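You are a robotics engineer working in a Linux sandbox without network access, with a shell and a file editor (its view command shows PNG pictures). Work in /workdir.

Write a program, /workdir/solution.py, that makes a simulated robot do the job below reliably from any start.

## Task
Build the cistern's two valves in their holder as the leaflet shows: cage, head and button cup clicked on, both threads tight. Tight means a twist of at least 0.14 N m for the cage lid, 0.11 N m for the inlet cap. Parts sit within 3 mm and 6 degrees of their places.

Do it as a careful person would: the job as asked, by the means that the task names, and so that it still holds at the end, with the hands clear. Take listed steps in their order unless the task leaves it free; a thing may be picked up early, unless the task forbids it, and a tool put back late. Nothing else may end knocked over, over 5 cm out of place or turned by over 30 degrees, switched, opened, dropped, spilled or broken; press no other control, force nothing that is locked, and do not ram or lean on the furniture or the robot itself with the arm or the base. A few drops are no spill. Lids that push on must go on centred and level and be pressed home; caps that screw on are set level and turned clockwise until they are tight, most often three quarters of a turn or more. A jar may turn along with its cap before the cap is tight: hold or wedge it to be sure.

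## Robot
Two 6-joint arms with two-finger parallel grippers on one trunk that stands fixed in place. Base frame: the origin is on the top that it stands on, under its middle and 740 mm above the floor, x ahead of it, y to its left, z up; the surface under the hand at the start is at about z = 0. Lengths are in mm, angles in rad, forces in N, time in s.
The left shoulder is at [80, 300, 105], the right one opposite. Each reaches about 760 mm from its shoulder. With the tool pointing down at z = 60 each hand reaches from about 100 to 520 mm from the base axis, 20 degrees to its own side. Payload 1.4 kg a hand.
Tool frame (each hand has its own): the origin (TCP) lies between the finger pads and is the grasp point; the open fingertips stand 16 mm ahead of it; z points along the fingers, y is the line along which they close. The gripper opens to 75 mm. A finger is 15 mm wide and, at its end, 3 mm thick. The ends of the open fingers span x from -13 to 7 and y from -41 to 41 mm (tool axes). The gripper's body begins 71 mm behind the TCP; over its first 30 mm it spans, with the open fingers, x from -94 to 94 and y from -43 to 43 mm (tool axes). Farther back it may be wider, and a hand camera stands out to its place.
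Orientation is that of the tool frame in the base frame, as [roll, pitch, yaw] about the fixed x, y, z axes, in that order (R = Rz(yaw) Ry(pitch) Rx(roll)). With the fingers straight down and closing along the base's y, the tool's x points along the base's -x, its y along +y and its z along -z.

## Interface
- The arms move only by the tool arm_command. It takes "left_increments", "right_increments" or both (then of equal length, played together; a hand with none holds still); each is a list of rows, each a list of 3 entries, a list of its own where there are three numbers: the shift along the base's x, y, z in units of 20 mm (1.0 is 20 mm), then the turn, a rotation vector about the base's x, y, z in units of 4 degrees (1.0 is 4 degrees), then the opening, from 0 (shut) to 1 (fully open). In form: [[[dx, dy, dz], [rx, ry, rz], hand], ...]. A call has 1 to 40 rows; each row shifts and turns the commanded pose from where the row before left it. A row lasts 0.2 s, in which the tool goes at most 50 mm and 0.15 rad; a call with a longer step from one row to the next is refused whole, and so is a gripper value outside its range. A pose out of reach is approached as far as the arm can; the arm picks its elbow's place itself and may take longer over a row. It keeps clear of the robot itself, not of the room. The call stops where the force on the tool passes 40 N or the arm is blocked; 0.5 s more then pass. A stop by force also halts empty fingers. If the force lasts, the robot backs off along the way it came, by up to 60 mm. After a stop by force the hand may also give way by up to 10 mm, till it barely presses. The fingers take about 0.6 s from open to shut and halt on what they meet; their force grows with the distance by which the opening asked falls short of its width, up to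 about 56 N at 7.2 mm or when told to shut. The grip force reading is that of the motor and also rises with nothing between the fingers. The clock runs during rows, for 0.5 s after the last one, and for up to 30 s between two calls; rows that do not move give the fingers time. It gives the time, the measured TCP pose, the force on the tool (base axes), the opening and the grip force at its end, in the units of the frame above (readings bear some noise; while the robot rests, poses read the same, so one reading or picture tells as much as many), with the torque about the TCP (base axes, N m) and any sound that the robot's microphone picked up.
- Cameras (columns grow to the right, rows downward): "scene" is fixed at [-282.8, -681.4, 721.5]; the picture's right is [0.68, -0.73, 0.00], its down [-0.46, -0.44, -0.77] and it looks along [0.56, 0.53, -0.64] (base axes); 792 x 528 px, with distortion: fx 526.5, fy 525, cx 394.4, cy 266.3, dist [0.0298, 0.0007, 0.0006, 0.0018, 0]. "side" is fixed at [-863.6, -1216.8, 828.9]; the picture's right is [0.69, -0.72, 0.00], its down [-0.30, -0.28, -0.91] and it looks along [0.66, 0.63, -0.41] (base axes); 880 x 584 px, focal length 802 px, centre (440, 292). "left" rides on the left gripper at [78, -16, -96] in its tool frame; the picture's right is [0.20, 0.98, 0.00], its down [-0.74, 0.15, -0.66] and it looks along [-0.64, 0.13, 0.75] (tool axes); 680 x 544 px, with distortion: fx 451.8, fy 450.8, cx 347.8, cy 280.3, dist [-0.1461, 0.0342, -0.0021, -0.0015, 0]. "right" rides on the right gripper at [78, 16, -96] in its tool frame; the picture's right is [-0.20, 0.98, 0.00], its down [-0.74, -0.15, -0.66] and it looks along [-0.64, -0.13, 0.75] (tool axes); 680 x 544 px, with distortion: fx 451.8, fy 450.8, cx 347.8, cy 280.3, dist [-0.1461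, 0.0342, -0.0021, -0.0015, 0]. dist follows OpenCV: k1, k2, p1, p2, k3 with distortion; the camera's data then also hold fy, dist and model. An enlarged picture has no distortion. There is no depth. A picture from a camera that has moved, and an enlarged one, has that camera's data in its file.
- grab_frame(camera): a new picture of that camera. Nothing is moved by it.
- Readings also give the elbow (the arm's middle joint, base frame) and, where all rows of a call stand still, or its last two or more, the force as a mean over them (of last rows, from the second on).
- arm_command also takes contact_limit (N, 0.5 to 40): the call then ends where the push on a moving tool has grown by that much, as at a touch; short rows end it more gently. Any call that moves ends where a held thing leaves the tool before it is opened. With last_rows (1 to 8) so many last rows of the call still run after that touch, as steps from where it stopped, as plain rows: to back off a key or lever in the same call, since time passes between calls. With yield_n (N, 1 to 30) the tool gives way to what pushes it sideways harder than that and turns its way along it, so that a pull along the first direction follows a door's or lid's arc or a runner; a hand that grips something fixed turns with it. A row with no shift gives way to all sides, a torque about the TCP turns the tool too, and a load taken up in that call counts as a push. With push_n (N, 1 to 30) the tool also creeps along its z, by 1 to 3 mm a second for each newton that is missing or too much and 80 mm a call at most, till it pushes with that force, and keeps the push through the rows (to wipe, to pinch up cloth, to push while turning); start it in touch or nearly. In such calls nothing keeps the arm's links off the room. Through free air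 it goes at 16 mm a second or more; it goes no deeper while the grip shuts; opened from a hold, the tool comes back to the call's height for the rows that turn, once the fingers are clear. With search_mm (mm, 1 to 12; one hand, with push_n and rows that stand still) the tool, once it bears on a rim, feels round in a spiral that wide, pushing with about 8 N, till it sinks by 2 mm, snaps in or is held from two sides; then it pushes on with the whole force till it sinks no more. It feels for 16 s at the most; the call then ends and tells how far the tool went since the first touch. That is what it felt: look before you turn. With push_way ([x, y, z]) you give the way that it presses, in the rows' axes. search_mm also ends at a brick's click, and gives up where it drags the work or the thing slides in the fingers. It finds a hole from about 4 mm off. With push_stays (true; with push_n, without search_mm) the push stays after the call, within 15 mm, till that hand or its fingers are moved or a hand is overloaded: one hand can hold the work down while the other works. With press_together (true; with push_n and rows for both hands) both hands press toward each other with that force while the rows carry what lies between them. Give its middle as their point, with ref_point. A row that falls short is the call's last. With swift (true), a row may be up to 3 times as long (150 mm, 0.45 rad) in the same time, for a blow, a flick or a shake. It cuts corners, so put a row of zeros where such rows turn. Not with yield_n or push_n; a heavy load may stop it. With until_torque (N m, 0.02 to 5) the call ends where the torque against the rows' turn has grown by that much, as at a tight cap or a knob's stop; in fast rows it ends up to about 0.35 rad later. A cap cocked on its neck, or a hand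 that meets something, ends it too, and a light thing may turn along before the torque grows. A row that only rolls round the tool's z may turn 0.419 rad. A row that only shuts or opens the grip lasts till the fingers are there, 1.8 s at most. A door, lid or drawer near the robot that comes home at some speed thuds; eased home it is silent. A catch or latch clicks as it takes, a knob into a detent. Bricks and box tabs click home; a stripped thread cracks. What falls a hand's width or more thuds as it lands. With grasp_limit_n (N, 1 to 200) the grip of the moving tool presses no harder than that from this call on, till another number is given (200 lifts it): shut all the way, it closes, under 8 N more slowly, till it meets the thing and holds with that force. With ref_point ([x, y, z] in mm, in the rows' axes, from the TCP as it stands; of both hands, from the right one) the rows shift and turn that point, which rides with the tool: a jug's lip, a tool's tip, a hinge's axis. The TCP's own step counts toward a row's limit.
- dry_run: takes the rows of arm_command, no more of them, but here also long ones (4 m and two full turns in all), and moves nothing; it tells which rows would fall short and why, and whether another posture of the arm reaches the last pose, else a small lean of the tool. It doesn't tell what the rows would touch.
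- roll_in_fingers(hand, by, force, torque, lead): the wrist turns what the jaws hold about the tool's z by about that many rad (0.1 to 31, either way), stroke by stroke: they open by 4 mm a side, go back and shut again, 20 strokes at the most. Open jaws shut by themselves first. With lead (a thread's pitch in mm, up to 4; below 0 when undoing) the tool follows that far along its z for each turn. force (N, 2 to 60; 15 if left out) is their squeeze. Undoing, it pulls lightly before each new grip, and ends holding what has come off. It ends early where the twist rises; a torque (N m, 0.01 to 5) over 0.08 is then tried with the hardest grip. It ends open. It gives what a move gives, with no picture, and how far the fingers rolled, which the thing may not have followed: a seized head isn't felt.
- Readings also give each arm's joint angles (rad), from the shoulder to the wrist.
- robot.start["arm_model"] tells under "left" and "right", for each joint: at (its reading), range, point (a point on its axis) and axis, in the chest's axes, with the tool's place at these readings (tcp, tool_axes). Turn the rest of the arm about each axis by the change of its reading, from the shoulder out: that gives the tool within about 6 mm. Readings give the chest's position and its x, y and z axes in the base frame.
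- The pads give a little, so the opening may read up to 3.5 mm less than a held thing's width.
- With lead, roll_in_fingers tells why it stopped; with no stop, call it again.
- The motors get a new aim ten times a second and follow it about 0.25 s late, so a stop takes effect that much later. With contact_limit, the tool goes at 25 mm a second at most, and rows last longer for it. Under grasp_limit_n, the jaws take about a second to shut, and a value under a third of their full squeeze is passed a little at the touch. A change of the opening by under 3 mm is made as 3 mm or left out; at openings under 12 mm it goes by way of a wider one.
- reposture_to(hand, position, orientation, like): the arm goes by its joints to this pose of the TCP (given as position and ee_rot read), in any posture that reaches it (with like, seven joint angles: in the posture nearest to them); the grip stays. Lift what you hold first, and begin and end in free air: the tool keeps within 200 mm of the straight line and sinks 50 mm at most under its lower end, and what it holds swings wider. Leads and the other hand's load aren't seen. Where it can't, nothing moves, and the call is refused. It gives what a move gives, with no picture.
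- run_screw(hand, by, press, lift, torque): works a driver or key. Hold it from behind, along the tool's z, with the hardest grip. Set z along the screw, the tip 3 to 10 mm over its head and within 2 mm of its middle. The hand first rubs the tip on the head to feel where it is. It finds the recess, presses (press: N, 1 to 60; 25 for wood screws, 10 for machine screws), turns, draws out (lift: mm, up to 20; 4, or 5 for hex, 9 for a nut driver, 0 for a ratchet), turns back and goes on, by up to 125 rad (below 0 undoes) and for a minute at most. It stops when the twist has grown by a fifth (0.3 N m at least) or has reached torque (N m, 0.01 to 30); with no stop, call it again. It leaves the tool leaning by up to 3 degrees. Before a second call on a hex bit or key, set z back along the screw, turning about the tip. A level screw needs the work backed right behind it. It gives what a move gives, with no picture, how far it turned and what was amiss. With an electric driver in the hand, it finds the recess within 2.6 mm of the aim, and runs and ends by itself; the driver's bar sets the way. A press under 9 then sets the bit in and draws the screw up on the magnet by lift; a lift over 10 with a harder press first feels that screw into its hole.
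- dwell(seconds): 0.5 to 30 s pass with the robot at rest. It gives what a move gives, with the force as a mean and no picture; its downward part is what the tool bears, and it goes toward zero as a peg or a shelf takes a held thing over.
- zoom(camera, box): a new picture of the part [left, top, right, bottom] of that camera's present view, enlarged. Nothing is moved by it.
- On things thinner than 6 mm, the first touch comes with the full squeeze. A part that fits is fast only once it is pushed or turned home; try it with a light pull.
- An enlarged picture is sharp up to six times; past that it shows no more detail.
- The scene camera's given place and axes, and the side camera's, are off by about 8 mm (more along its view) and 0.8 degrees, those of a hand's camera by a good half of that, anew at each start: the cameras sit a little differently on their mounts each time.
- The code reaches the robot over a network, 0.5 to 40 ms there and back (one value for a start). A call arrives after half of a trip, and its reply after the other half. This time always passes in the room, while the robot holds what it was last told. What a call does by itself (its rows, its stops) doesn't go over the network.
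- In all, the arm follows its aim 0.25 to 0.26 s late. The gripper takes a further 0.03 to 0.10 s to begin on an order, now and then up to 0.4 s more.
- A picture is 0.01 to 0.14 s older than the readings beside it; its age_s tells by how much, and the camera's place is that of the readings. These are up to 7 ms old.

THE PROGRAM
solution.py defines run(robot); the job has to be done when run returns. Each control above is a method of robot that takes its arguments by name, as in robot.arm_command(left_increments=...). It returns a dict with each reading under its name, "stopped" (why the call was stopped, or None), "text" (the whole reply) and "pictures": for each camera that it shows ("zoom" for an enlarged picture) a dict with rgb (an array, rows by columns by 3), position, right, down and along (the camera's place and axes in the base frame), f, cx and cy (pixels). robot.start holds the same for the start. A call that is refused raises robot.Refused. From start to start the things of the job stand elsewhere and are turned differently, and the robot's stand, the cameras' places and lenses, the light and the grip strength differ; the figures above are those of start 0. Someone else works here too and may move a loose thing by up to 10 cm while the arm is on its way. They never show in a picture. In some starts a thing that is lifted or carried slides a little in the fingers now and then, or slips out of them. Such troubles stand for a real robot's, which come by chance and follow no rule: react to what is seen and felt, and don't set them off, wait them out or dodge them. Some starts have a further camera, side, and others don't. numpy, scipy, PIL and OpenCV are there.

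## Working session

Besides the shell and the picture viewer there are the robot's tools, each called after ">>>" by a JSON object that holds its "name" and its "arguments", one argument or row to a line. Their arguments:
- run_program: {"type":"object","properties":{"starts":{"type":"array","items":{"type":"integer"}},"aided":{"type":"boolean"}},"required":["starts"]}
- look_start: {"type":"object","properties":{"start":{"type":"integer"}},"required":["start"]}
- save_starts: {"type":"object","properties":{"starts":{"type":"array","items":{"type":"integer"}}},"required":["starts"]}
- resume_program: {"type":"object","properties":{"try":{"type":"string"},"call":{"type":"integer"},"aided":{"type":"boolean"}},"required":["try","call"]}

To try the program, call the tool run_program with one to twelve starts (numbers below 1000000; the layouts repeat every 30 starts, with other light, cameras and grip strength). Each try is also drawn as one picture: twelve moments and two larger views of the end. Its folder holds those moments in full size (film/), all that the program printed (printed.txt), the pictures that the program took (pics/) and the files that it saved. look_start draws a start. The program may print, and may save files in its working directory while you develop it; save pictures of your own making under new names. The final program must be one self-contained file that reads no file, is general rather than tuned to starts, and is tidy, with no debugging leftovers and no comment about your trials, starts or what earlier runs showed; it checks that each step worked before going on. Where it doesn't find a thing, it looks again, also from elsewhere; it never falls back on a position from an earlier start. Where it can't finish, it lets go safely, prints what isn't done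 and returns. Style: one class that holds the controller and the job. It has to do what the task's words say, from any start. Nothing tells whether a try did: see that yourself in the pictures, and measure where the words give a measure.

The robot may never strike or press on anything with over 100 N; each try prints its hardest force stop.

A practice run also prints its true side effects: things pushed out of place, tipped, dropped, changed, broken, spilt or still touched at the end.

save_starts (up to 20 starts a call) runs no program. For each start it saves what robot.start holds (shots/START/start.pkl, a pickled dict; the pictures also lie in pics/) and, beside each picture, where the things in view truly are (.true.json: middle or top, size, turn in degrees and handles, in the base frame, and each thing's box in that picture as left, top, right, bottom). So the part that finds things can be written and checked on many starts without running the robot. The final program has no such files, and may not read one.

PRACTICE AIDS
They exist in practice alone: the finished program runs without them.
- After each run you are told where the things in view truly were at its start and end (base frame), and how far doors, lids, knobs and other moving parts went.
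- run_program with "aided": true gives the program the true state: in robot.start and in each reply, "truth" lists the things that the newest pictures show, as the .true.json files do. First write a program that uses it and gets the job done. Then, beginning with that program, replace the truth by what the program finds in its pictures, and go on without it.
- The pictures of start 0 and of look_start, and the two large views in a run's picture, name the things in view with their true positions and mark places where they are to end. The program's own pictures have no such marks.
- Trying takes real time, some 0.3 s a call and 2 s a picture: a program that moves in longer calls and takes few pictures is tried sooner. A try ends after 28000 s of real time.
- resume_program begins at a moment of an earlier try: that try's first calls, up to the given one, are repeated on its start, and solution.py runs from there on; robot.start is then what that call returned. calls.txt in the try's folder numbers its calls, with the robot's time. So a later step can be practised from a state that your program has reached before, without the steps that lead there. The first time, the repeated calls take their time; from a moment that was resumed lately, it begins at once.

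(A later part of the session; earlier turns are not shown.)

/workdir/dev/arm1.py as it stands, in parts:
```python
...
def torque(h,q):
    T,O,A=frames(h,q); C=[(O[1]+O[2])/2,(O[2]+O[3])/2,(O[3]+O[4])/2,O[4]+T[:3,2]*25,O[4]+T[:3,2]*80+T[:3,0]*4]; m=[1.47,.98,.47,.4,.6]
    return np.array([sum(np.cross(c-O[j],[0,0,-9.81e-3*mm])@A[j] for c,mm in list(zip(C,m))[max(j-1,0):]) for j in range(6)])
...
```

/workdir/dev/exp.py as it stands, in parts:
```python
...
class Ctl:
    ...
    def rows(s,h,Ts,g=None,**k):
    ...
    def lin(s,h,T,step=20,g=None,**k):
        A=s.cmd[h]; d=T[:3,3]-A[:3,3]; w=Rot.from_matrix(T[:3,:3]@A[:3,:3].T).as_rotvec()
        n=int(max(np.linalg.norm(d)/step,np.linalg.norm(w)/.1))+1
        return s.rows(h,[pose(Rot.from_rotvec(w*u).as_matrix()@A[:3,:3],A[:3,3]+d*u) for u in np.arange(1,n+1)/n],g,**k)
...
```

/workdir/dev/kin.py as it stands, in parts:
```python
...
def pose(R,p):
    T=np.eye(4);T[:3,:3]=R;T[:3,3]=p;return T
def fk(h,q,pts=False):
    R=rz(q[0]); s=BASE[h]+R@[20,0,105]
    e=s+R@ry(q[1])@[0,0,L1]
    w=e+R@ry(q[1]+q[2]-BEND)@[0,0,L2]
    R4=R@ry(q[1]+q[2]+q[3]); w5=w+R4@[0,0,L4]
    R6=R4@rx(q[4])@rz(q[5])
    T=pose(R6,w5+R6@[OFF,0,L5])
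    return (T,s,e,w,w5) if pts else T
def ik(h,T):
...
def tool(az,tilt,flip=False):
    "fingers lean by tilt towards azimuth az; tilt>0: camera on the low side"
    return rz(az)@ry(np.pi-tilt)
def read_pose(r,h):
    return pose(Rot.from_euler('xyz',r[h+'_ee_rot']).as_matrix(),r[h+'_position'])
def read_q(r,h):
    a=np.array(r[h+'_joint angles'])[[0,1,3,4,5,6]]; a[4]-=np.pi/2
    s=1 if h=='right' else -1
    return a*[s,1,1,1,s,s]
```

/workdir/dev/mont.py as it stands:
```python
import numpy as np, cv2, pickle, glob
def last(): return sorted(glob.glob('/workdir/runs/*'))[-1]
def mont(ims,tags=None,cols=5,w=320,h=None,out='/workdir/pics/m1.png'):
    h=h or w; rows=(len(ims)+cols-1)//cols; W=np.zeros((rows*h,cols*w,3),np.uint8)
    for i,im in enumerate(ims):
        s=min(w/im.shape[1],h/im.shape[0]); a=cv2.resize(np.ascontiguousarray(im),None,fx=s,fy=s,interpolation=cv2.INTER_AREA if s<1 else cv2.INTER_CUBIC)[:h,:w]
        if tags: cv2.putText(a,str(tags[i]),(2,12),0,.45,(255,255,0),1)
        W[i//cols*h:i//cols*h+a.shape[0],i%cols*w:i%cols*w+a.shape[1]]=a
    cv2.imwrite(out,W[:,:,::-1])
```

View /workdir/pics/m2.png

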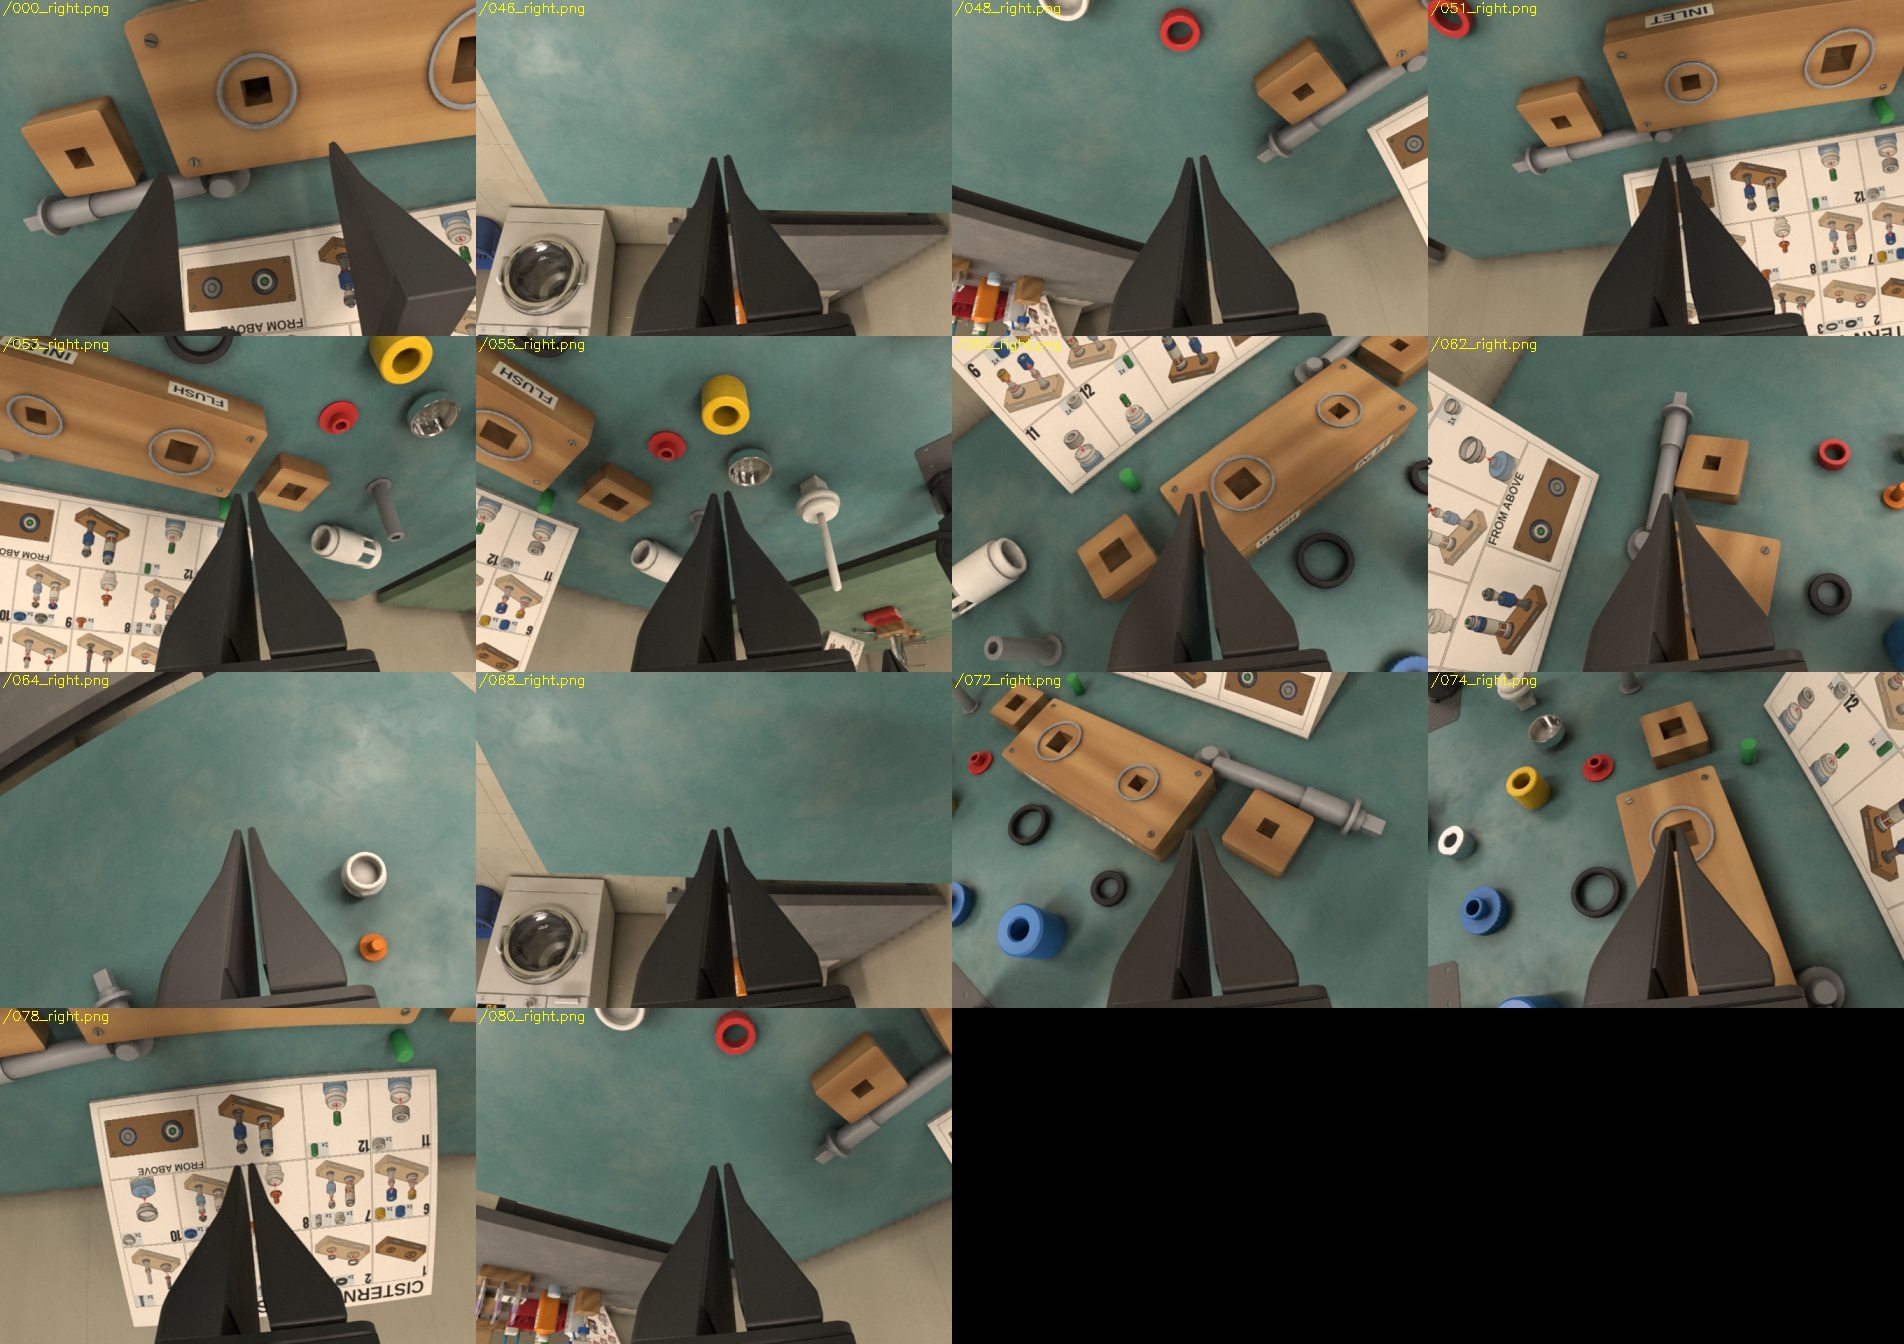

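View /workdir/pics/m1.png

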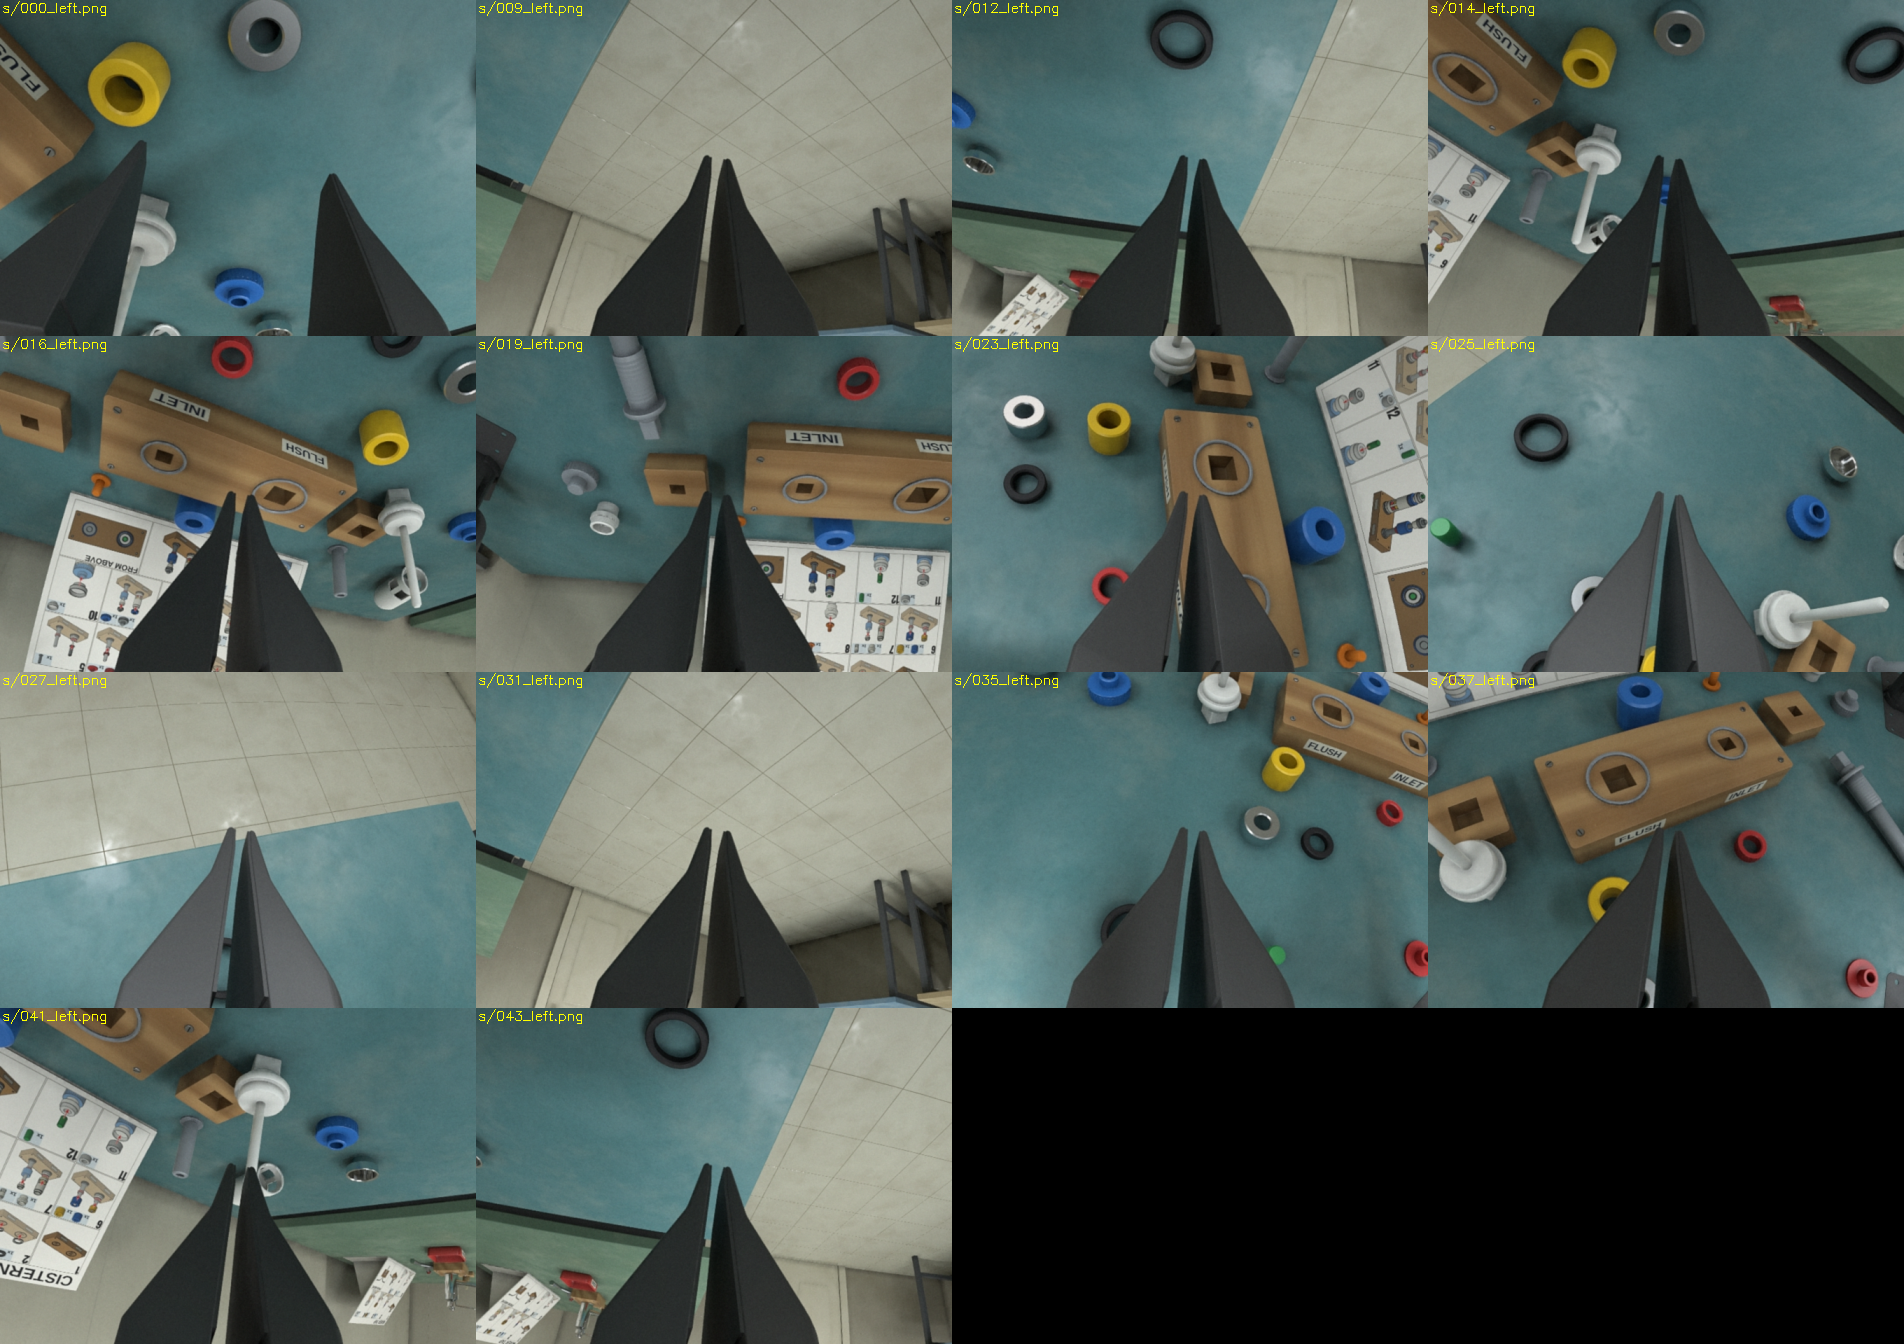

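```bash
cd /workdir/dev; head -22 arm1.py; python arm2.py | grep -E "toolr flex " | head -4
cat > t3.py <<'E'
exec(open('arm1.py').read().split('ims=[]')[0])
import glob
np.set_printoptions(precision=2,suppress=True,linewidth=200)
for run in ['007_start1']+['008_start%d'%s for s in(0,2,5,6,20,21)]:
  L=pickle.load(open(f'../runs/{run}/log.pkl','rb'))
  for h in BASE:
    R=[l for l in L if l['cam']==h and not l['zoom']]
    Qc=np.array([ik(h,l['cmd'][h]) for l in R]); Q=np.array([read_q(l['r'],h) for l in R]); tau=np.array([torque(h,q) for q in Q])
    mv=np.diff(Qc,axis=0); E=np.degrees(Q-Qc)[1:]; out=[]
    for j in range(6):
        k=abs(mv[:,j])>.03; A=np.c_[np.ones(k.sum()),np.sign(mv[k,j])]
        if j in(1,2,3): A=np.c_[A,tau[1:][k,j]-tau[:,j].mean()]
        if k.sum()<4: continue
        x=np.linalg.lstsq(A,E[k,j],rcond=None)[0]; out.append(f'{x} {(E[k,j]-A@x).std():.2f}')
    print(run[4:],h[0],' | '.join(out))
print(tau[:5])
E
python t3.py
```

```text
from vis0 import *
import pickle
from scipy.optimize import least_squares
np.set_printoptions(precision=2,suppress=True,linewidth=200)
D=pickle.load(open('ba2cams.pkl','rb')); F,Ms=pickle.load(open('fing.pkl','rb')); HE={'left':Ms[2],'right':Ms[3]}
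def err(A,B): E=inv(A)@B; return np.r_[np.degrees(Rot.from_matrix(E[:3,:3]).as_rotvec()),E[:3,3]]
def frames(h,q):
    T,s,e,w,w5=fk(h,q,True); R=rz(q[0]); R4=R@ry(q[1]+q[2]+q[3])
    return T,[BASE[h],s,e,w,w5,w5],[R[:,2],R[:,1],R[:,1],R[:,1],R4[:,0],T[:3,2]]
def torque(h,q):
    T,O,A=frames(h,q); C=[(O[1]+O[2])/2,(O[2]+O[3])/2,(O[3]+O[4])/2,O[4]+T[:3,2]*25,O[4]+T[:3,2]*80+T[:3,0]*4]; m=[1.47,.98,.47,.4,.6]
    return np.array([sum(np.cross(c-O[j],[0,0,-9.81e-3*mm])@A[j] for c,mm in list(zip(C,m))[max(j-1,0):]) for j in range(6)])
ims=[]
for h in ('right','left'):
    R=[d for d in D if d[0]==h]; Q=np.array([ik(h,read_pose(d[1],h)) for d in R]); Tt=[d[4]@HE[h] for d in R]
    Qt=np.array([ik(h,T) for T in Tt]); dq=np.degrees(Qt-Q); tau=np.array([torque(h,q) for q in Q]); dc=np.degrees(np.array([ik(h,d[2][h]) for d in R])-Q)
    E=np.array([err(read_pose(d[1],h),T) for d,T in zip(R,Tt)]); print(h,'tool err',E.mean(0),E.std(0)); print('dq',dq.mean(0),dq.std(0),'cmd-read',dc.mean(0),dc.std(0))
    mv=np.r_[np.zeros((1,6)),np.diff(Q,axis=0)]
    for j in range(6):
      for X,name in ((tau,'tau'),(Q,'q')):
        im=np.full((200,300,3),255,np.uint8); x=X[:,j]; x=(x-x.min())/(np.ptp(x)+1e-9)
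        for a,b,m in zip(x,dq[:,j],mv[:,j]): cv2.circle(im,(int(10+a*280),int(100-b*25)),2,(255,0,0) if m>0 else (0,0,255),-1)
right read baset toolt toolr flex rot 0.351 pos 0.82 1.67 [ 0.41 -0.11  0.    0.13  1.46 -1.44  0.22  0.55 -0.42  0.18 -0.04 -0.49  0.08 -0.06  0.13  0.35  0.36 -2.04]
right pic baset toolt toolr flex rot 0.322 pos 0.8 1.46 [ 0.42 -0.13  0.04  0.09  1.5  -1.44  0.31  0.44 -0.37  0.28 -0.   -0.53  0.07 -0.02  0.16  0.37  0.31 -2.14]
right pic toolt toolr flex baser rot 0.153 pos 0.58 1.05 [ 0.53 -4.77]
right pic t toolt toolr flex len rot 0.342 pos 0.69 1.43 [-0.47  0.23  1.11 -0.18 -0.13]
start1 l [ 0.01 -0.15] 0.16 | [-0.06 -0.37  0.03] 0.30 | [ 0.15 -0.21 -0.13] 0.52 | [-0.19 -0.25 -0.03] 0.24 | [-0.06 -0.18] 0.18 | [-0.07 -0.19] 0.18
start1 r [-0.06 -0.04] 0.19 | [-0.08 -0.17  0.01] 0.24 | [ 0.15 -0.18  0.16] 0.29 | [-0.2  -0.14 -0.13] 0.26 | [-0.09 -0.18] 0.13 | [ 0.05 -0.15] 0.20
start0 l [ 0.09 -0.03] 0.17 | [-0.07 -0.18 -0.03] 0.25 | [ 0.   -0.37 -0.7 ] 0.16 | [-0.11 -0.07  0.26] 0.17 | [-0.04 -0.15] 0.09 | [ 0.11 -0.1 ] 0.27
start0 r [ 0.05 -0.14] 0.23 | [-0.17 -0.14  0.1 ] 0.14 | [-0.08 -0.13 -0.1 ] 0.10 | [-0.13 -0.03  0.33] 0.15 | [ 0.04 -0.29] 0.15 | [ 0.06 -0.08] 0.30
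start2 l [-0.12 -0.1 ] 0.26 | [ 0.03 -0.02 -0.14] 0.19 | [0.12 0.16 0.04] 0.06 | [-0.24 -0.19  0.41] 0.25 | [-0.02 -0.22] 0.08 | [-0.06  0.01] 0.18
start2 r [-0.01 -0.23] 0.29 | [ 0.14 -0.15  0.12] 0.19 | [-0.15 -0.07 -0.06] 0.06 | [0.08 0.07 0.5 ] 0.11 | [ 0.02 -0.08] 0.05 | [ 0.18 -0.25] 0.13
start5 l [-0.04 -0.18] 0.16 | [-0.19 -0.29  0.13] 0.22 | [ 0.12 -0.44 -0.52] 0.15 | [-0.01  0.09  0.21] 0.26 | [-0.12 -0.32] 0.07 | [-0.32 -0.19] 0.22
start5 r [ 0.05 -0.12] 0.21 | [-0.11 -0.23  0.13] 0.15 | [ 0.12 -0.18 -0.  ] 0.13 | [-0.13  0.02  0.27] 0.22 | [ 0.08 -0.14] 0.13 | [ 0.19 -0.  ] 0.24
start6 l [-0.01 -0.18] 0.20 | [-0.12 -0.27  0.2 ] 0.14 | [-0.03 -0.21 -0.38] 0.12 | [ 0.02 -0.21  0.13] 0.13 | [-0.05 -0.25] 0.17 | [ 0.06 -0.14] 0.30
start6 r [ 0.05 -0.1 ] 0.20 | [-0.05 -0.26  0.1 ] 0.18 | [-0.03 -0.32 -0.44] 0.10 | [-0.14 -0.06  0.15] 0.26 | [ 0.01 -0.15] 0.11 | [-0.01 -0.03] 0.33
start20 l [-0.07 -0.12] 0.44 | [-0.23 -0.15 -0.08] 0.26 | [ 0.09 -0.57 -1.8 ] 0.19 | [-0.17  0.37  1.16] 0.55 | [-0.11 -0.28] 0.07 | [-0.32 -0.16] 0.70
start20 r [ 0.09 -0.24] 0.26 | [-0.24 -0.14  0.26] 0.10 | [0.05 0.08 0.75] 0.12 | [ 0.12 -0.22 -0.52] 0.34 | [ 0.11 -0.28] 0.15 | [ 0.01 -0.13] 0.48
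start21 l [-0.07 -0.02] 0.21 | [-0.27 -0.29  0.22] 0.15 | [ 0.14 -0.18 -0.19] 0.19 | [-0.19  0.05  0.24] 0.19 | [ 0.02 -0.21] 0.04 | [-0.07  0.19] 0.25
start21 r [ 0.19 -0.09] 0.26 | [-0.11  0.   -0.08] 0.12 | [0.13 0.21 0.48] 0.17 | [-0.15 -0.03  0.03] 0.10 | [ 0.01 -0.26] 0.03 | [0.16 0.05] 0.27
[[ 0.    3.82  5.03  0.4  -0.    0.  ]
 [ 0.    3.82  5.03  0.41 -0.   -0.  ]
 [ 0.    3.83  5.02  0.4   0.   -0.  ]
 [ 0.    3.88  5.03  0.4   0.   -0.  ]
 [ 0.    3.84  5.03  0.4   0.   -0.  ]]
```

```bash
cd /workdir; cat > solution.py <<'E'
import sys; sys.path.insert(0,'/workdir/dev')
from exp import *
np.set_printoptions(precision=2,suppress=True,linewidth=200)
def run(robot):
    c=Ctl(robot); h='right'; f=open('out.txt','w'); P=lambda *a:print(*a,file=f,flush=True); rng=np.random.default_rng(0)
    rq=lambda:ik(h,read_pose(c.r,h))
    def show(tag,T): 
        e=read_pose(c.r,h)[:3,3]-T[:3,3]; P(tag,np.degrees(rq()-ik(h,T)),e,np.linalg.norm(e).round(2))
    T0=pose(tool(-.1,.5),[400,-330,120]); c.lin(h,T0,g=0)
    for mode in ('int','band','dith'):
      for k in range(5):
        T=pose(tool(rng.uniform(-.6,.3),.5),np.array([400,-330,120])+rng.uniform(-25,25,3)); qt=ik(h,T); c.lin(h,T,step=10); show(mode+' 0',T); qc=qt.copy()
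        for it in range(3 if mode!='dith' else 2):
            e=qt-rq()
            if mode=='int': qc=qc+e*(abs(e)>.001)
            if mode=='band':
                k2=abs(e)>.0012
                if it==0: qc=np.where(k2,qt+np.sign(e)*np.radians(.15),qc)
                else: qc=np.where(k2,np.where(np.sign(e)==np.sign(e0),qc+e*1.2,qt+np.sign(e)*np.radians(.1)),qc)
                e0=np.where(k2|(it==0),e,e0 if it else e)
            if mode=='dith':
                if it: qc=qc+e
                c.rows(h,[fk(h,qc+np.radians(a)*np.array([1,1,-1,1,1,1])) for a in (.8,-.65,.5,-.4,.3,-.2,0)])
            else: c.rows(h,[fk(h,qc)])
            show(mode+' %d'%(it+1),T)
    def st(tag): P(tag,'cmd',c.cmd[h][:3,3],'read',c.r[h+'_position'],'F',c.r[h+'_ft_force'],c.r.get(h+'_mean force'),c.r['stopped'],c.r['t'])
    def dz(d,n=1,**k): 
        A=c.cmd[h]; c.rows(h,[pose(A[:3,:3],A[:3,3]+[0,0,d*(i+1)/n]) for i in range(n)],**k)
    c.lin(h,pose(tool(-.1,.5),[400,-330,45])); st('hover')
    for i in range(22): dz(-2.5); st('press')
    for i in range(8): dz(7); st('up')
    for lim in (2,4,8,15):
        c.lin(h,pose(tool(-.1,.5),[400,-330,45])); st('hover')
        dz(-50,25,contact_limit=lim); st('lim%g'%lim); P(c.r['text'][:600] if lim==4 else '')
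        dz(0); st('zero'); c.cmd[h]=read_pose(c.r,h); dz(30,3); st('up30'); c.cmd[h]=read_pose(c.r,h)
    c.lin(h,pose(tool(-.1,.5),[400,-330,20])); st('hover')
    dz(0,20,push_n=15,push_way=[0,0,-1]); st('push'); P(c.r['text'][:900]); dz(0); st('zero'); c.cmd[h]=read_pose(c.r,h); dz(30,3); st('up30')
E
```

```text
(no output)
```

>>> {"name": "run_program", "arguments": {
  "starts": [20]
}}

```text
start 20: the program ran to its end; ended at 119 s after 107 calls; force stops 0; side effects: none; picture: runs/009_start20/film.png
truly, at the start (base frame, mm): large gasket middle [262.0, 344.0, 6.0], turned -26.0 degrees; valve seat middle [370.0, 532.0, 28.0], turned -17.0 degrees; flush seal middle [288.0, 136.0, 8.0], turned -48.0 degrees; lift tube middle [436.0, 733.0, 43.0], turned 121.0 degrees; flush float middle [446.0, 627.0, 18.0], turned 106.0 degrees; full flush ring middle [232.0, 748.0, 11.0], turned -149.0 degrees; half flush stud middle [242.0, 561.0, 16.0], turned -26.0 degrees; small gasket middle [499.0, 331.0, 5.0], turned 25.0 degrees; inlet riser middle [130.0, -25.0, 16.0], turned 170.0 degrees; height ring middle [142.0, 240.0, 7.0], turned 65.0 degrees; inlet float middle [243.0, 15.0, 24.0], turned 125.0 degrees; inlet diaphragm middle [281.0, 210.0, 14.0], turned -109.0 degrees; valve cage middle [331.0, 693.0, 28.0], turned 142.0 degrees; cage lid middle [309.0, 562.0, 14.0], turned -71.0 degrees; button cup middle [199.0, 481.0, 14.0], turned 138.0 degrees; inlet head middle [463.0, -55.0, 19.0], turned 124.0 degrees
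truly, at the end (base frame, mm): large gasket middle [262.0, 344.0, 6.0], turned -26.0 degrees; valve seat middle [370.0, 532.0, 28.0], turned -17.0 degrees; flush seal middle [288.0, 136.0, 8.0], turned -48.0 degrees; lift tube middle [436.0, 733.0, 43.0], turned 121.0 degrees; flush float middle [446.0, 627.0, 18.0], turned 106.0 degrees; full flush ring middle [232.0, 748.0, 11.0], turned -149.0 degrees; half flush stud middle [242.0, 561.0, 16.0], turned -26.0 degrees; small gasket middle [499.0, 331.0, 5.0], turned 25.0 degrees; inlet riser middle [130.0, -25.0, 16.0], turned 170.0 degrees; height ring middle [142.0, 240.0, 7.0], turned 65.0 degrees; inlet float middle [243.0, 15.0, 24.0], turned 125.0 degrees; inlet diaphragm middle [281.0, 210.0, 14.0], turned -109.0 degrees; valve cage middle [331.0, 693.0, 28.0], turned 142.0 degrees; cage lid middle [309.0, 562.0, 14.0], turned -71.0 degrees; button cup middle [199.0, 481.0, 14.0], turned 138.0 degrees; inlet head middle [463.0, -55.0, 19.0], turned 124.0 degrees
STOP stopped in row 3 (right hand): the force on the tool changed by as much as was asked; the commanded pose now lies on the row's line, as far along as the tool got []
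STOP stopped in row 15 (right hand): the force on the tool changed by as much as was asked; the commanded pose now lies on the row's line, as far along as the tool got []
STOP stopped in row 20 (right hand): the force on the tool changed by as much as was asked; the commanded pose now lies on the row's line, as far along as the tool got []
STOP stopped in row 22 (right hand): the force on the tool changed by as much as was asked; the commanded pose now lies on the row's line, as far along as the tool got []
```

```bash
cd /workdir/runs; cat 009_start20/out.txt
```

```text
int 0 [ 0.42  0.21 -0.39  0.49  0.28  0.59] [0.11 2.05 0.37] 2.09
int 1 [-0.14 -0.1   0.14 -0.07 -0.17 -0.23] [-0.39 -0.45 -0.13] 0.61
int 2 [-0.12 -0.1   0.14 -0.08 -0.16 -0.21] [-0.39 -0.35 -0.13] 0.54
int 3 [-0.1  -0.08  0.14 -0.1  -0.15 -0.19] [-0.29 -0.25 -0.23] 0.44
int 0 [ 0.02 -0.28  0.18 -0.09  0.06  0.25] [-0.54  0.17  0.73] 0.92
int 1 [-0.17 -0.1  -0.07  0.1   0.03 -0.08] [-0.24 -1.23  0.83] 1.5
int 2 [ 0.05 -0.01 -0.17  0.24 -0.   -0.2 ] [-0.24  0.17  0.73] 0.78
int 3 [ 0.3  -0.01 -0.02 -0.04  0.07 -0.01] [0.36 1.67 0.23] 1.72
int 0 [-0.08 -0.62  0.25  0.02 -0.19 -0.24] [-1.15 -0.09  2.26] 2.54
int 1 [0.09 0.15 0.11 0.09 0.06 0.34] [-0.85  0.71 -1.64] 1.98
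int 2 [ 0.02  0.06  0.16 -0.28  0.08  0.21] [ 0.35  0.01 -0.94] 1.0
int 3 [ 0.02  0.09  0.12 -0.16 -0.   -0.04] [ 0.05  0.11 -1.04] 1.04
int 0 [ 0.13 -0.14 -0.26  0.26  0.34  0.09] [ 0.12 -0.18  1.82] 1.83
int 1 [ 0.18 -0.05  0.05  0.16  0.31  0.09] [-0.88  0.22 -0.28] 0.95
int 2 [-0.2  -0.05  0.08  0.12 -0.4   0.11] [-0.88  0.22 -0.28] 0.95
int 3 [-0.18 -0.05  0.12 -0.24 -0.31 -0.29] [ 0.42 -0.38 -0.08] 0.57
int 0 [-0.18 -0.77  0.83 -0.42 -0.03 -0.19] [-2.17 -0.79  0.17] 2.32
int 1 [ 0.05  0.45 -0.35  0.09  0.16 -0.03] [ 1.23 -0.39 -0.73] 1.48
int 2 [ 0.11  0.32 -0.22 -0.   -0.12  0.09] [ 1.13  0.91 -0.53] 1.55
int 3 [ 0.12  0.19 -0.17  0.19 -0.09  0.08] [ 0.13  1.01 -0.33] 1.08
band 0 [-0.05 -0.09 -0.08  0.21  0.19 -0.03] [-0.61 -0.83  0.74] 1.27
band 1 [-0.21  0.08 -0.08  0.29 -0.21  0.04] [-0.81 -0.53 -0.36] 1.04
band 2 [-0.07  0.   -0.01 -0.06 -0.02 -0.28] [ 0.19 -0.53  0.14] 0.58
band 3 [ 0.06 -0.07 -0.03  0.04 -0.23 -0.06] [-0.01  0.97  0.44] 1.06
band 0 [ 0.1  -0.28  0.08  0.14  0.21  0.21] [-1.08  0.14  0.86] 1.39
band 1 [-0.01  0.01 -0.25  0.19  0.08 -0.24] [ 0.22 -0.46  1.16] 1.27
band 2 [-0.15 -0.04  0.15 -0.28 -0.2  -0.21] [ 0.52 -0.46 -0.24] 0.73
band 3 [-0.02  0.07 -0.15  0.3  -0.1   0.21] [-0.58  0.34  0.06] 0.68
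band 0 [-0.11 -0.52 -0.24  0.35  0.06  0.14] [-0.52 -0.72  3.85] 3.96
band 1 [ 0.14  0.06 -0.21  0.37  0.14 -0.17] [-0.52  0.38  0.35] 0.74
band 2 [-0.33  0.09  0.22 -0.23 -0.32 -0.22] [-0.12 -1.22 -1.45] 1.9
band 3 [0.03 0.06 0.02 0.38 0.05 0.18] [-1.62  0.28 -0.95] 1.9
band 0 [-0.36 -0.3   0.27 -0.4  -0.42 -0.5 ] [ 0.13 -1.37  0.59] 1.49
band 1 [ 0.01  0.11 -0.13  0.16  0.05  0.04] [-0.07 -0.07 -0.11] 0.15
band 2 [-0.16  0.12 -0.21  0.2  -0.03 -0.11] [ 0.03 -0.97  0.19] 0.99
band 3 [ 0.16  0.12 -0.14 -0.17  0.01  0.01] [1.43 0.93 0.29] 1.73
band 0 [-0.11 -0.31  0.45  0.14  0.37  0.07] [-2.67 -1.7  -0.89] 3.29
band 1 [ 0.06 -0.13 -0.19  0.27  0.06  0.04] [-0.27  0.2   1.51] 1.55
band 2 [ 0.05  0.24 -0.22  0.05  0.04  0.04] [ 0.83  0.2  -0.19] 0.87
band 3 [ 0.09  0.16 -0.11 -0.1   0.08  0.07] [ 0.93  0.4  -0.19] 1.03
dith 0 [-0.05  0.27 -0.18  0.25 -0.04 -0.24] [-0.19 -0.32 -0.8 ] 0.88
dith 1 [ 0.03  0.18 -0.29  0.28  0.    0.18] [0.21 0.28 0.3 ] 0.47
dith 2 [-0.2  -0.02 -0.15  0.34 -0.14 -0.43] [-0.79 -1.02  0.5 ] 1.38
dith 0 [-0.35 -0.01  0.07 -0.28 -0.43 -0.67] [ 0.59 -1.56  0.04] 1.67
dith 1 [-0.03 -0.07  0.04  0.18 -0.18 -0.11] [-0.91  0.34 -0.06] 0.98
dith 2 [-0.11 -0.02 -0.14  0.22  0.03  0.01] [-0.41 -0.76  0.64] 1.08
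dith 0 [-0.05 -0.28 -0.06 -0.01  0.09 -0.27] [ 0.17 -0.75  2.03] 2.17
dith 1 [-0.22 -0.06 -0.13  0.25 -0.28 -0.22] [-0.53 -0.75  0.73] 1.18
dith 2 [ 0.51 -0.11  0.2  -0.09  0.61  0.41] [-0.33  1.65 -0.17] 1.69
dith 0 [ 0.2   0.24 -0.3  -0.09 -0.09  0.11] [1.87 1.19 0.59] 2.3
dith 1 [ 0.11  0.13 -0.23  0.28  0.02  0.18] [-0.03  0.69  0.29] 0.75
dith 2 [-0.08 -0.3   0.35 -0.29  0.14 -0.17] [-0.53 -0.91 -0.11] 1.05
dith 0 [ 0.25 -0.02 -0.34  0.44  0.33 -0.08] [-0.12  0.57  1.5 ] 1.61
dith 1 [ 0.07  0.25 -0.15  0.08  0.08  0.01] [ 0.38  0.17 -0.7 ] 0.82
dith 2 [ 0.01 -0.1  -0.03 -0.04  0.13  0.15] [ 0.28 -0.23  0.8 ] 0.88
hover cmd [ 400. -330.   45.] read [400.4, -330.2, 46.9] F [-0.3, 0.7, 1.2] None None 66.5
press cmd [ 400.  -330.    42.5] read [399.6, -330.5, 44.7] F [-0.5, 0.1, 1.0] None None 67.2
press cmd [ 400. -330.   40.] read [399.6, -330.5, 43.5] F [-1.2, -0.4, 0.7] None None 68.0
press cmd [ 400.  -330.    37.5] read [399.9, -330.8, 40.3] F [-1.0, 0.1, 0.6] None None 68.7
press cmd [ 400. -330.   35.] read [399.7, -330.9, 38.5] F [-0.6, 0.2, 0.7] None None 69.4
press cmd [ 400.  -330.    32.5] read [399.9, -330.8, 35.7] F [0.4, -0.9, 1.2] None None 70.1
press cmd [ 400. -330.   30.] read [400.7, -331.0, 33.0] F [-0.9, 0.3, 0.9] None None 70.8
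press cmd [ 400.  -330.    27.5] read [401.7, -331.0, 30.5] F [0.5, -0.3, 1.3] None None 71.5
press cmd [ 400. -330.   25.] read [400.0, -331.2, 27.1] F [2.7, -0.2, 0.0] None None 72.2
press cmd [ 400.  -330.    22.5] read [400.0, -330.9, 24.9] F [0.4, 0.0, 2.1] None None 72.9
press cmd [ 400. -330.   20.] read [400.3, -330.4, 22.4] F [1.8, -0.3, 1.8] None None 73.6
press cmd [ 400.  -330.    17.5] read [400.5, -330.8, 21.2] F [-1.9, 0.5, 3.3] None None 74.3
press cmd [ 400. -330.   15.] read [400.4, -330.5, 21.1] F [-2.1, 0.3, 4.9] None None 75.0
press cmd [ 400.  -330.    12.5] read [400.4, -331.0, 20.9] F [-3.1, 0.3, 6.7] None None 75.8
press cmd [ 400. -330.   10.] read [400.4, -331.0, 20.7] F [-4.0, 0.4, 8.8] None None 76.5
press cmd [ 400.  -330.     7.5] read [400.4, -330.7, 20.3] F [-2.1, -0.6, 11.4] None None 77.2
press cmd [ 400. -330.    5.] read [400.4, -331.0, 20.1] F [-2.6, 0.3, 13.4] None None 77.9
press cmd [ 400.  -330.     2.5] read [400.3, -331.2, 20.0] F [-5.3, 0.1, 15.4] None None 78.6
press cmd [ 400. -330.    0.] read [400.3, -331.0, 19.9] F [-6.3, 0.9, 17.0] None None 79.3
press cmd [ 400.  -330.    -2.5] read [400.4, -330.2, 19.6] F [-7.1, -0.1, 21.2] None None 80.1
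press cmd [ 400. -330.   -5.] read [400.1, -331.0, 19.5] F [-8.7, 0.7, 20.3] None None 80.8
press cmd [ 400.  -330.    -7.5] read [400.1, -331.0, 19.2] F [-9.1, 1.0, 23.6] None None 81.5
press cmd [ 400. -330.  -10.] read [400.0, -331.3, 19.1] F [-9.8, 0.6, 24.6] None None 82.2
up cmd [ 400. -330.   -3.] read [399.8, -331.8, 19.5] F [-10.5, 1.6, 16.1] None None 83.0
up cmd [ 400. -330.    4.] read [399.8, -331.6, 20.3] F [-5.6, 0.9, 11.1] None None 83.7
up cmd [ 400. -330.   11.] read [399.8, -331.7, 20.8] F [-6.0, 1.0, 5.8] None None 84.4
up cmd [ 400. -330.   18.] read [399.7, -331.8, 22.7] F [-3.0, 0.3, 0.2] None None 85.1
up cmd [ 400. -330.   25.] read [399.2, -332.0, 25.1] F [-0.5, -0.1, -0.5] None None 85.8
up cmd [ 400. -330.   32.] read [399.1, -330.8, 29.6] F [2.4, 0.3, -1.7] None None 86.5
up cmd [ 400. -330.   39.] read [398.5, -331.8, 37.3] F [-0.6, 1.0, -0.6] None None 87.2
up cmd [ 400. -330.   46.] read [398.6, -331.5, 43.7] F [-0.3, 0.5, -1.4] None None 87.9
hover cmd [ 400. -330.   45.] read [398.6, -331.1, 43.6] F [0.6, -0.2, -0.6] None None 88.6
lim2 cmd [ 400. -330.   -5.] read [399.1, -331.2, 43.5] F [-0.8, 0.5, -0.1] None stopped in row 3 (right hand): the force on the tool changed by as much as was asked; the commanded pose now lies on the row's line, as far along as the tool got 89.7

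zero cmd [ 400. -330.   -5.] read [399.9, -330.7, 43.7] F [1.3, -0.4, -0.4] [1.04, 0.02, 0.45] None 90.4
up30 cmd [ 399.9 -330.7   73.7] read [399.5, -329.7, 71.0] F [0.3, 0.3, -1.1] None None 91.5
hover cmd [ 400. -330.   45.] read [400.7, -329.4, 48.3] F [-0.2, -0.4, 1.5] None None 92.4
lim4 cmd [ 400. -330.   -5.] read [402.3, -330.2, 21.6] F [1.2, -0.2, 0.5] None stopped in row 15 (right hand): the force on the tool changed by as much as was asked; the commanded pose now lies on the row's line, as far along as the tool got 96.0
t: 96.0
left_position: [397.2, 296.8, 112.3]
left_ee_rot: [-3.138, -0.021, -3.141]
left_ft_force: [-0.9, 0.1, 0.7]
left_moment: [-0.02, 0.01, 0.0]
left_width: 75.1
left_grip_force: 0.0
left_joint angles: [0.007, 0.447, 0.0, 1.33, 1.386, 1.567, 0.007]
left_elbow: [193.8, 299.2, 343.0]
right_position: [402.3, -330.2, 21.6]
right_ee_rot: [3.14, 0.506, 3.04]
right_ft_force: [1.2, -0.2, 0.5]
right_moment: [0.0, 0.05, 0.0]
right_width: 0.0
right_grip_force: 35.8
right_joint angles: [-0.087, 0.08, 0.0, 2.204, 0.351, 1.576, 0.012]
right_elbow: [101.1, -304.1, 368.2]
right joints allow a turn about the
zero cmd [ 400. -330.   -5.] read [402.3, -330.2, 21.6] F [0.1, -0.1, 0.1] [0.59, -0.08, 0.26] None 96.7
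up30 cmd [ 402.3 -330.2   51.6] read [399.8, -330.6, 48.3] F [-0.2, 0.3, -0.9] None None 97.8
hover cmd [ 400. -330.   45.] read [401.3, -330.8, 49.3] F [0.5, 0.8, 0.3] None None 98.5
lim8 cmd [ 400. -330.   -5.] read [399.8, -330.2, 21.6] F [0.4, 0.4, 0.7] None stopped in row 20 (right hand): the force on the tool changed by as much as was asked; the commanded pose now lies on the row's line, as far along as the tool got 103.0

zero cmd [ 400. -330.   -5.] read [399.8, -330.2, 21.5] F [0.0, 1.2, 1.6] [0.05, 0.16, 0.68] None 103.7
up30 cmd [ 399.8 -330.2   51.5] read [399.8, -330.4, 48.8] F [0.5, 0.2, -1.4] None None 104.8
hover cmd [ 400. -330.   45.] read [401.1, -328.9, 47.4] F [2.5, -0.6, 1.0] None None 105.5
lim15 cmd [ 400. -330.   -5.] read [399.0, -329.0, 21.5] F [-0.2, -0.1, 0.4] None stopped in row 22 (right hand): the force on the tool changed by as much as was asked; the commanded pose now lies on the row's line, as far along as the tool got 110.4

zero cmd [ 400. -330.   -5.] read [399.2, -329.4, 21.3] F [-1.6, 0.3, 0.7] [-1.97, 0.32, 0.9] None 111.1
up30 cmd [ 399.2 -329.4   51.3] read [401.9, -329.1, 48.1] F [0.3, 0.0, 0.4] None None 112.2
hover cmd [ 400. -330.   20.] read [400.9, -329.8, 23.8] F [0.4, -0.9, 1.1] None None 113.1
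push cmd [ 400. -330.   20.] read [401.2, -329.6, 19.9] F [-5.1, 0.3, 16.4] [-4.21, 0.51, 14.74] None 117.6
t: 117.6
left_position: [397.2, 296.8, 112.3]
left_ee_rot: [-3.138, -0.021, -3.141]
left_ft_force: [1.0, 0.1, -0.9]
left_mean force: [0.02, 0.07, -0.01]
left_moment: [0.04, -0.02, -0.02]
left_width: 75.1
left_grip_force: 0.0
left_joint angles: [0.007, 0.447, 0.0, 1.33, 1.386, 1.567, 0.007]
left_elbow: [193.8, 299.2, 343.0]
right_position: [401.2, -329.6, 19.9]
right_ee_rot: [-3.142, 0.519, 3.042]
right_ft_force: [-5.1, 0.3, 16.4]
right_mean force: [-4.21, 0.51, 14.74]
right_moment: [0.05, 0.24, -0.01]
right_width: 0.0
right_grip_force: 35.6
right_joint angles: [-0.086, 0.072, 0.0, 2.225, 0.328, 1.578, 0.012]
right_elbow: [99.0, -303.1, 368.1]
right joints allow a turn about the tool's z of: [2.094, -2.094]
chest position: [-0.2, -0.2, 104.9]
chest axes: [[1.0, 0.0, 0.0002], [0.0, 1.0, -0.0002], [-0.0002, 0.0002, 1.0]]
zero cmd [ 400. -330.   20.] read [401.2, -329.6, 19.9] F [-4.5, 1.3, 15.0] [-4.95, 0.43, 15.49] None 118.3
up30 cmd [ 401.2 -329.6   49.9] read [398.0, -329.9, 26.8] F [3.9, -0.5, -0.2] None None 119.4
```

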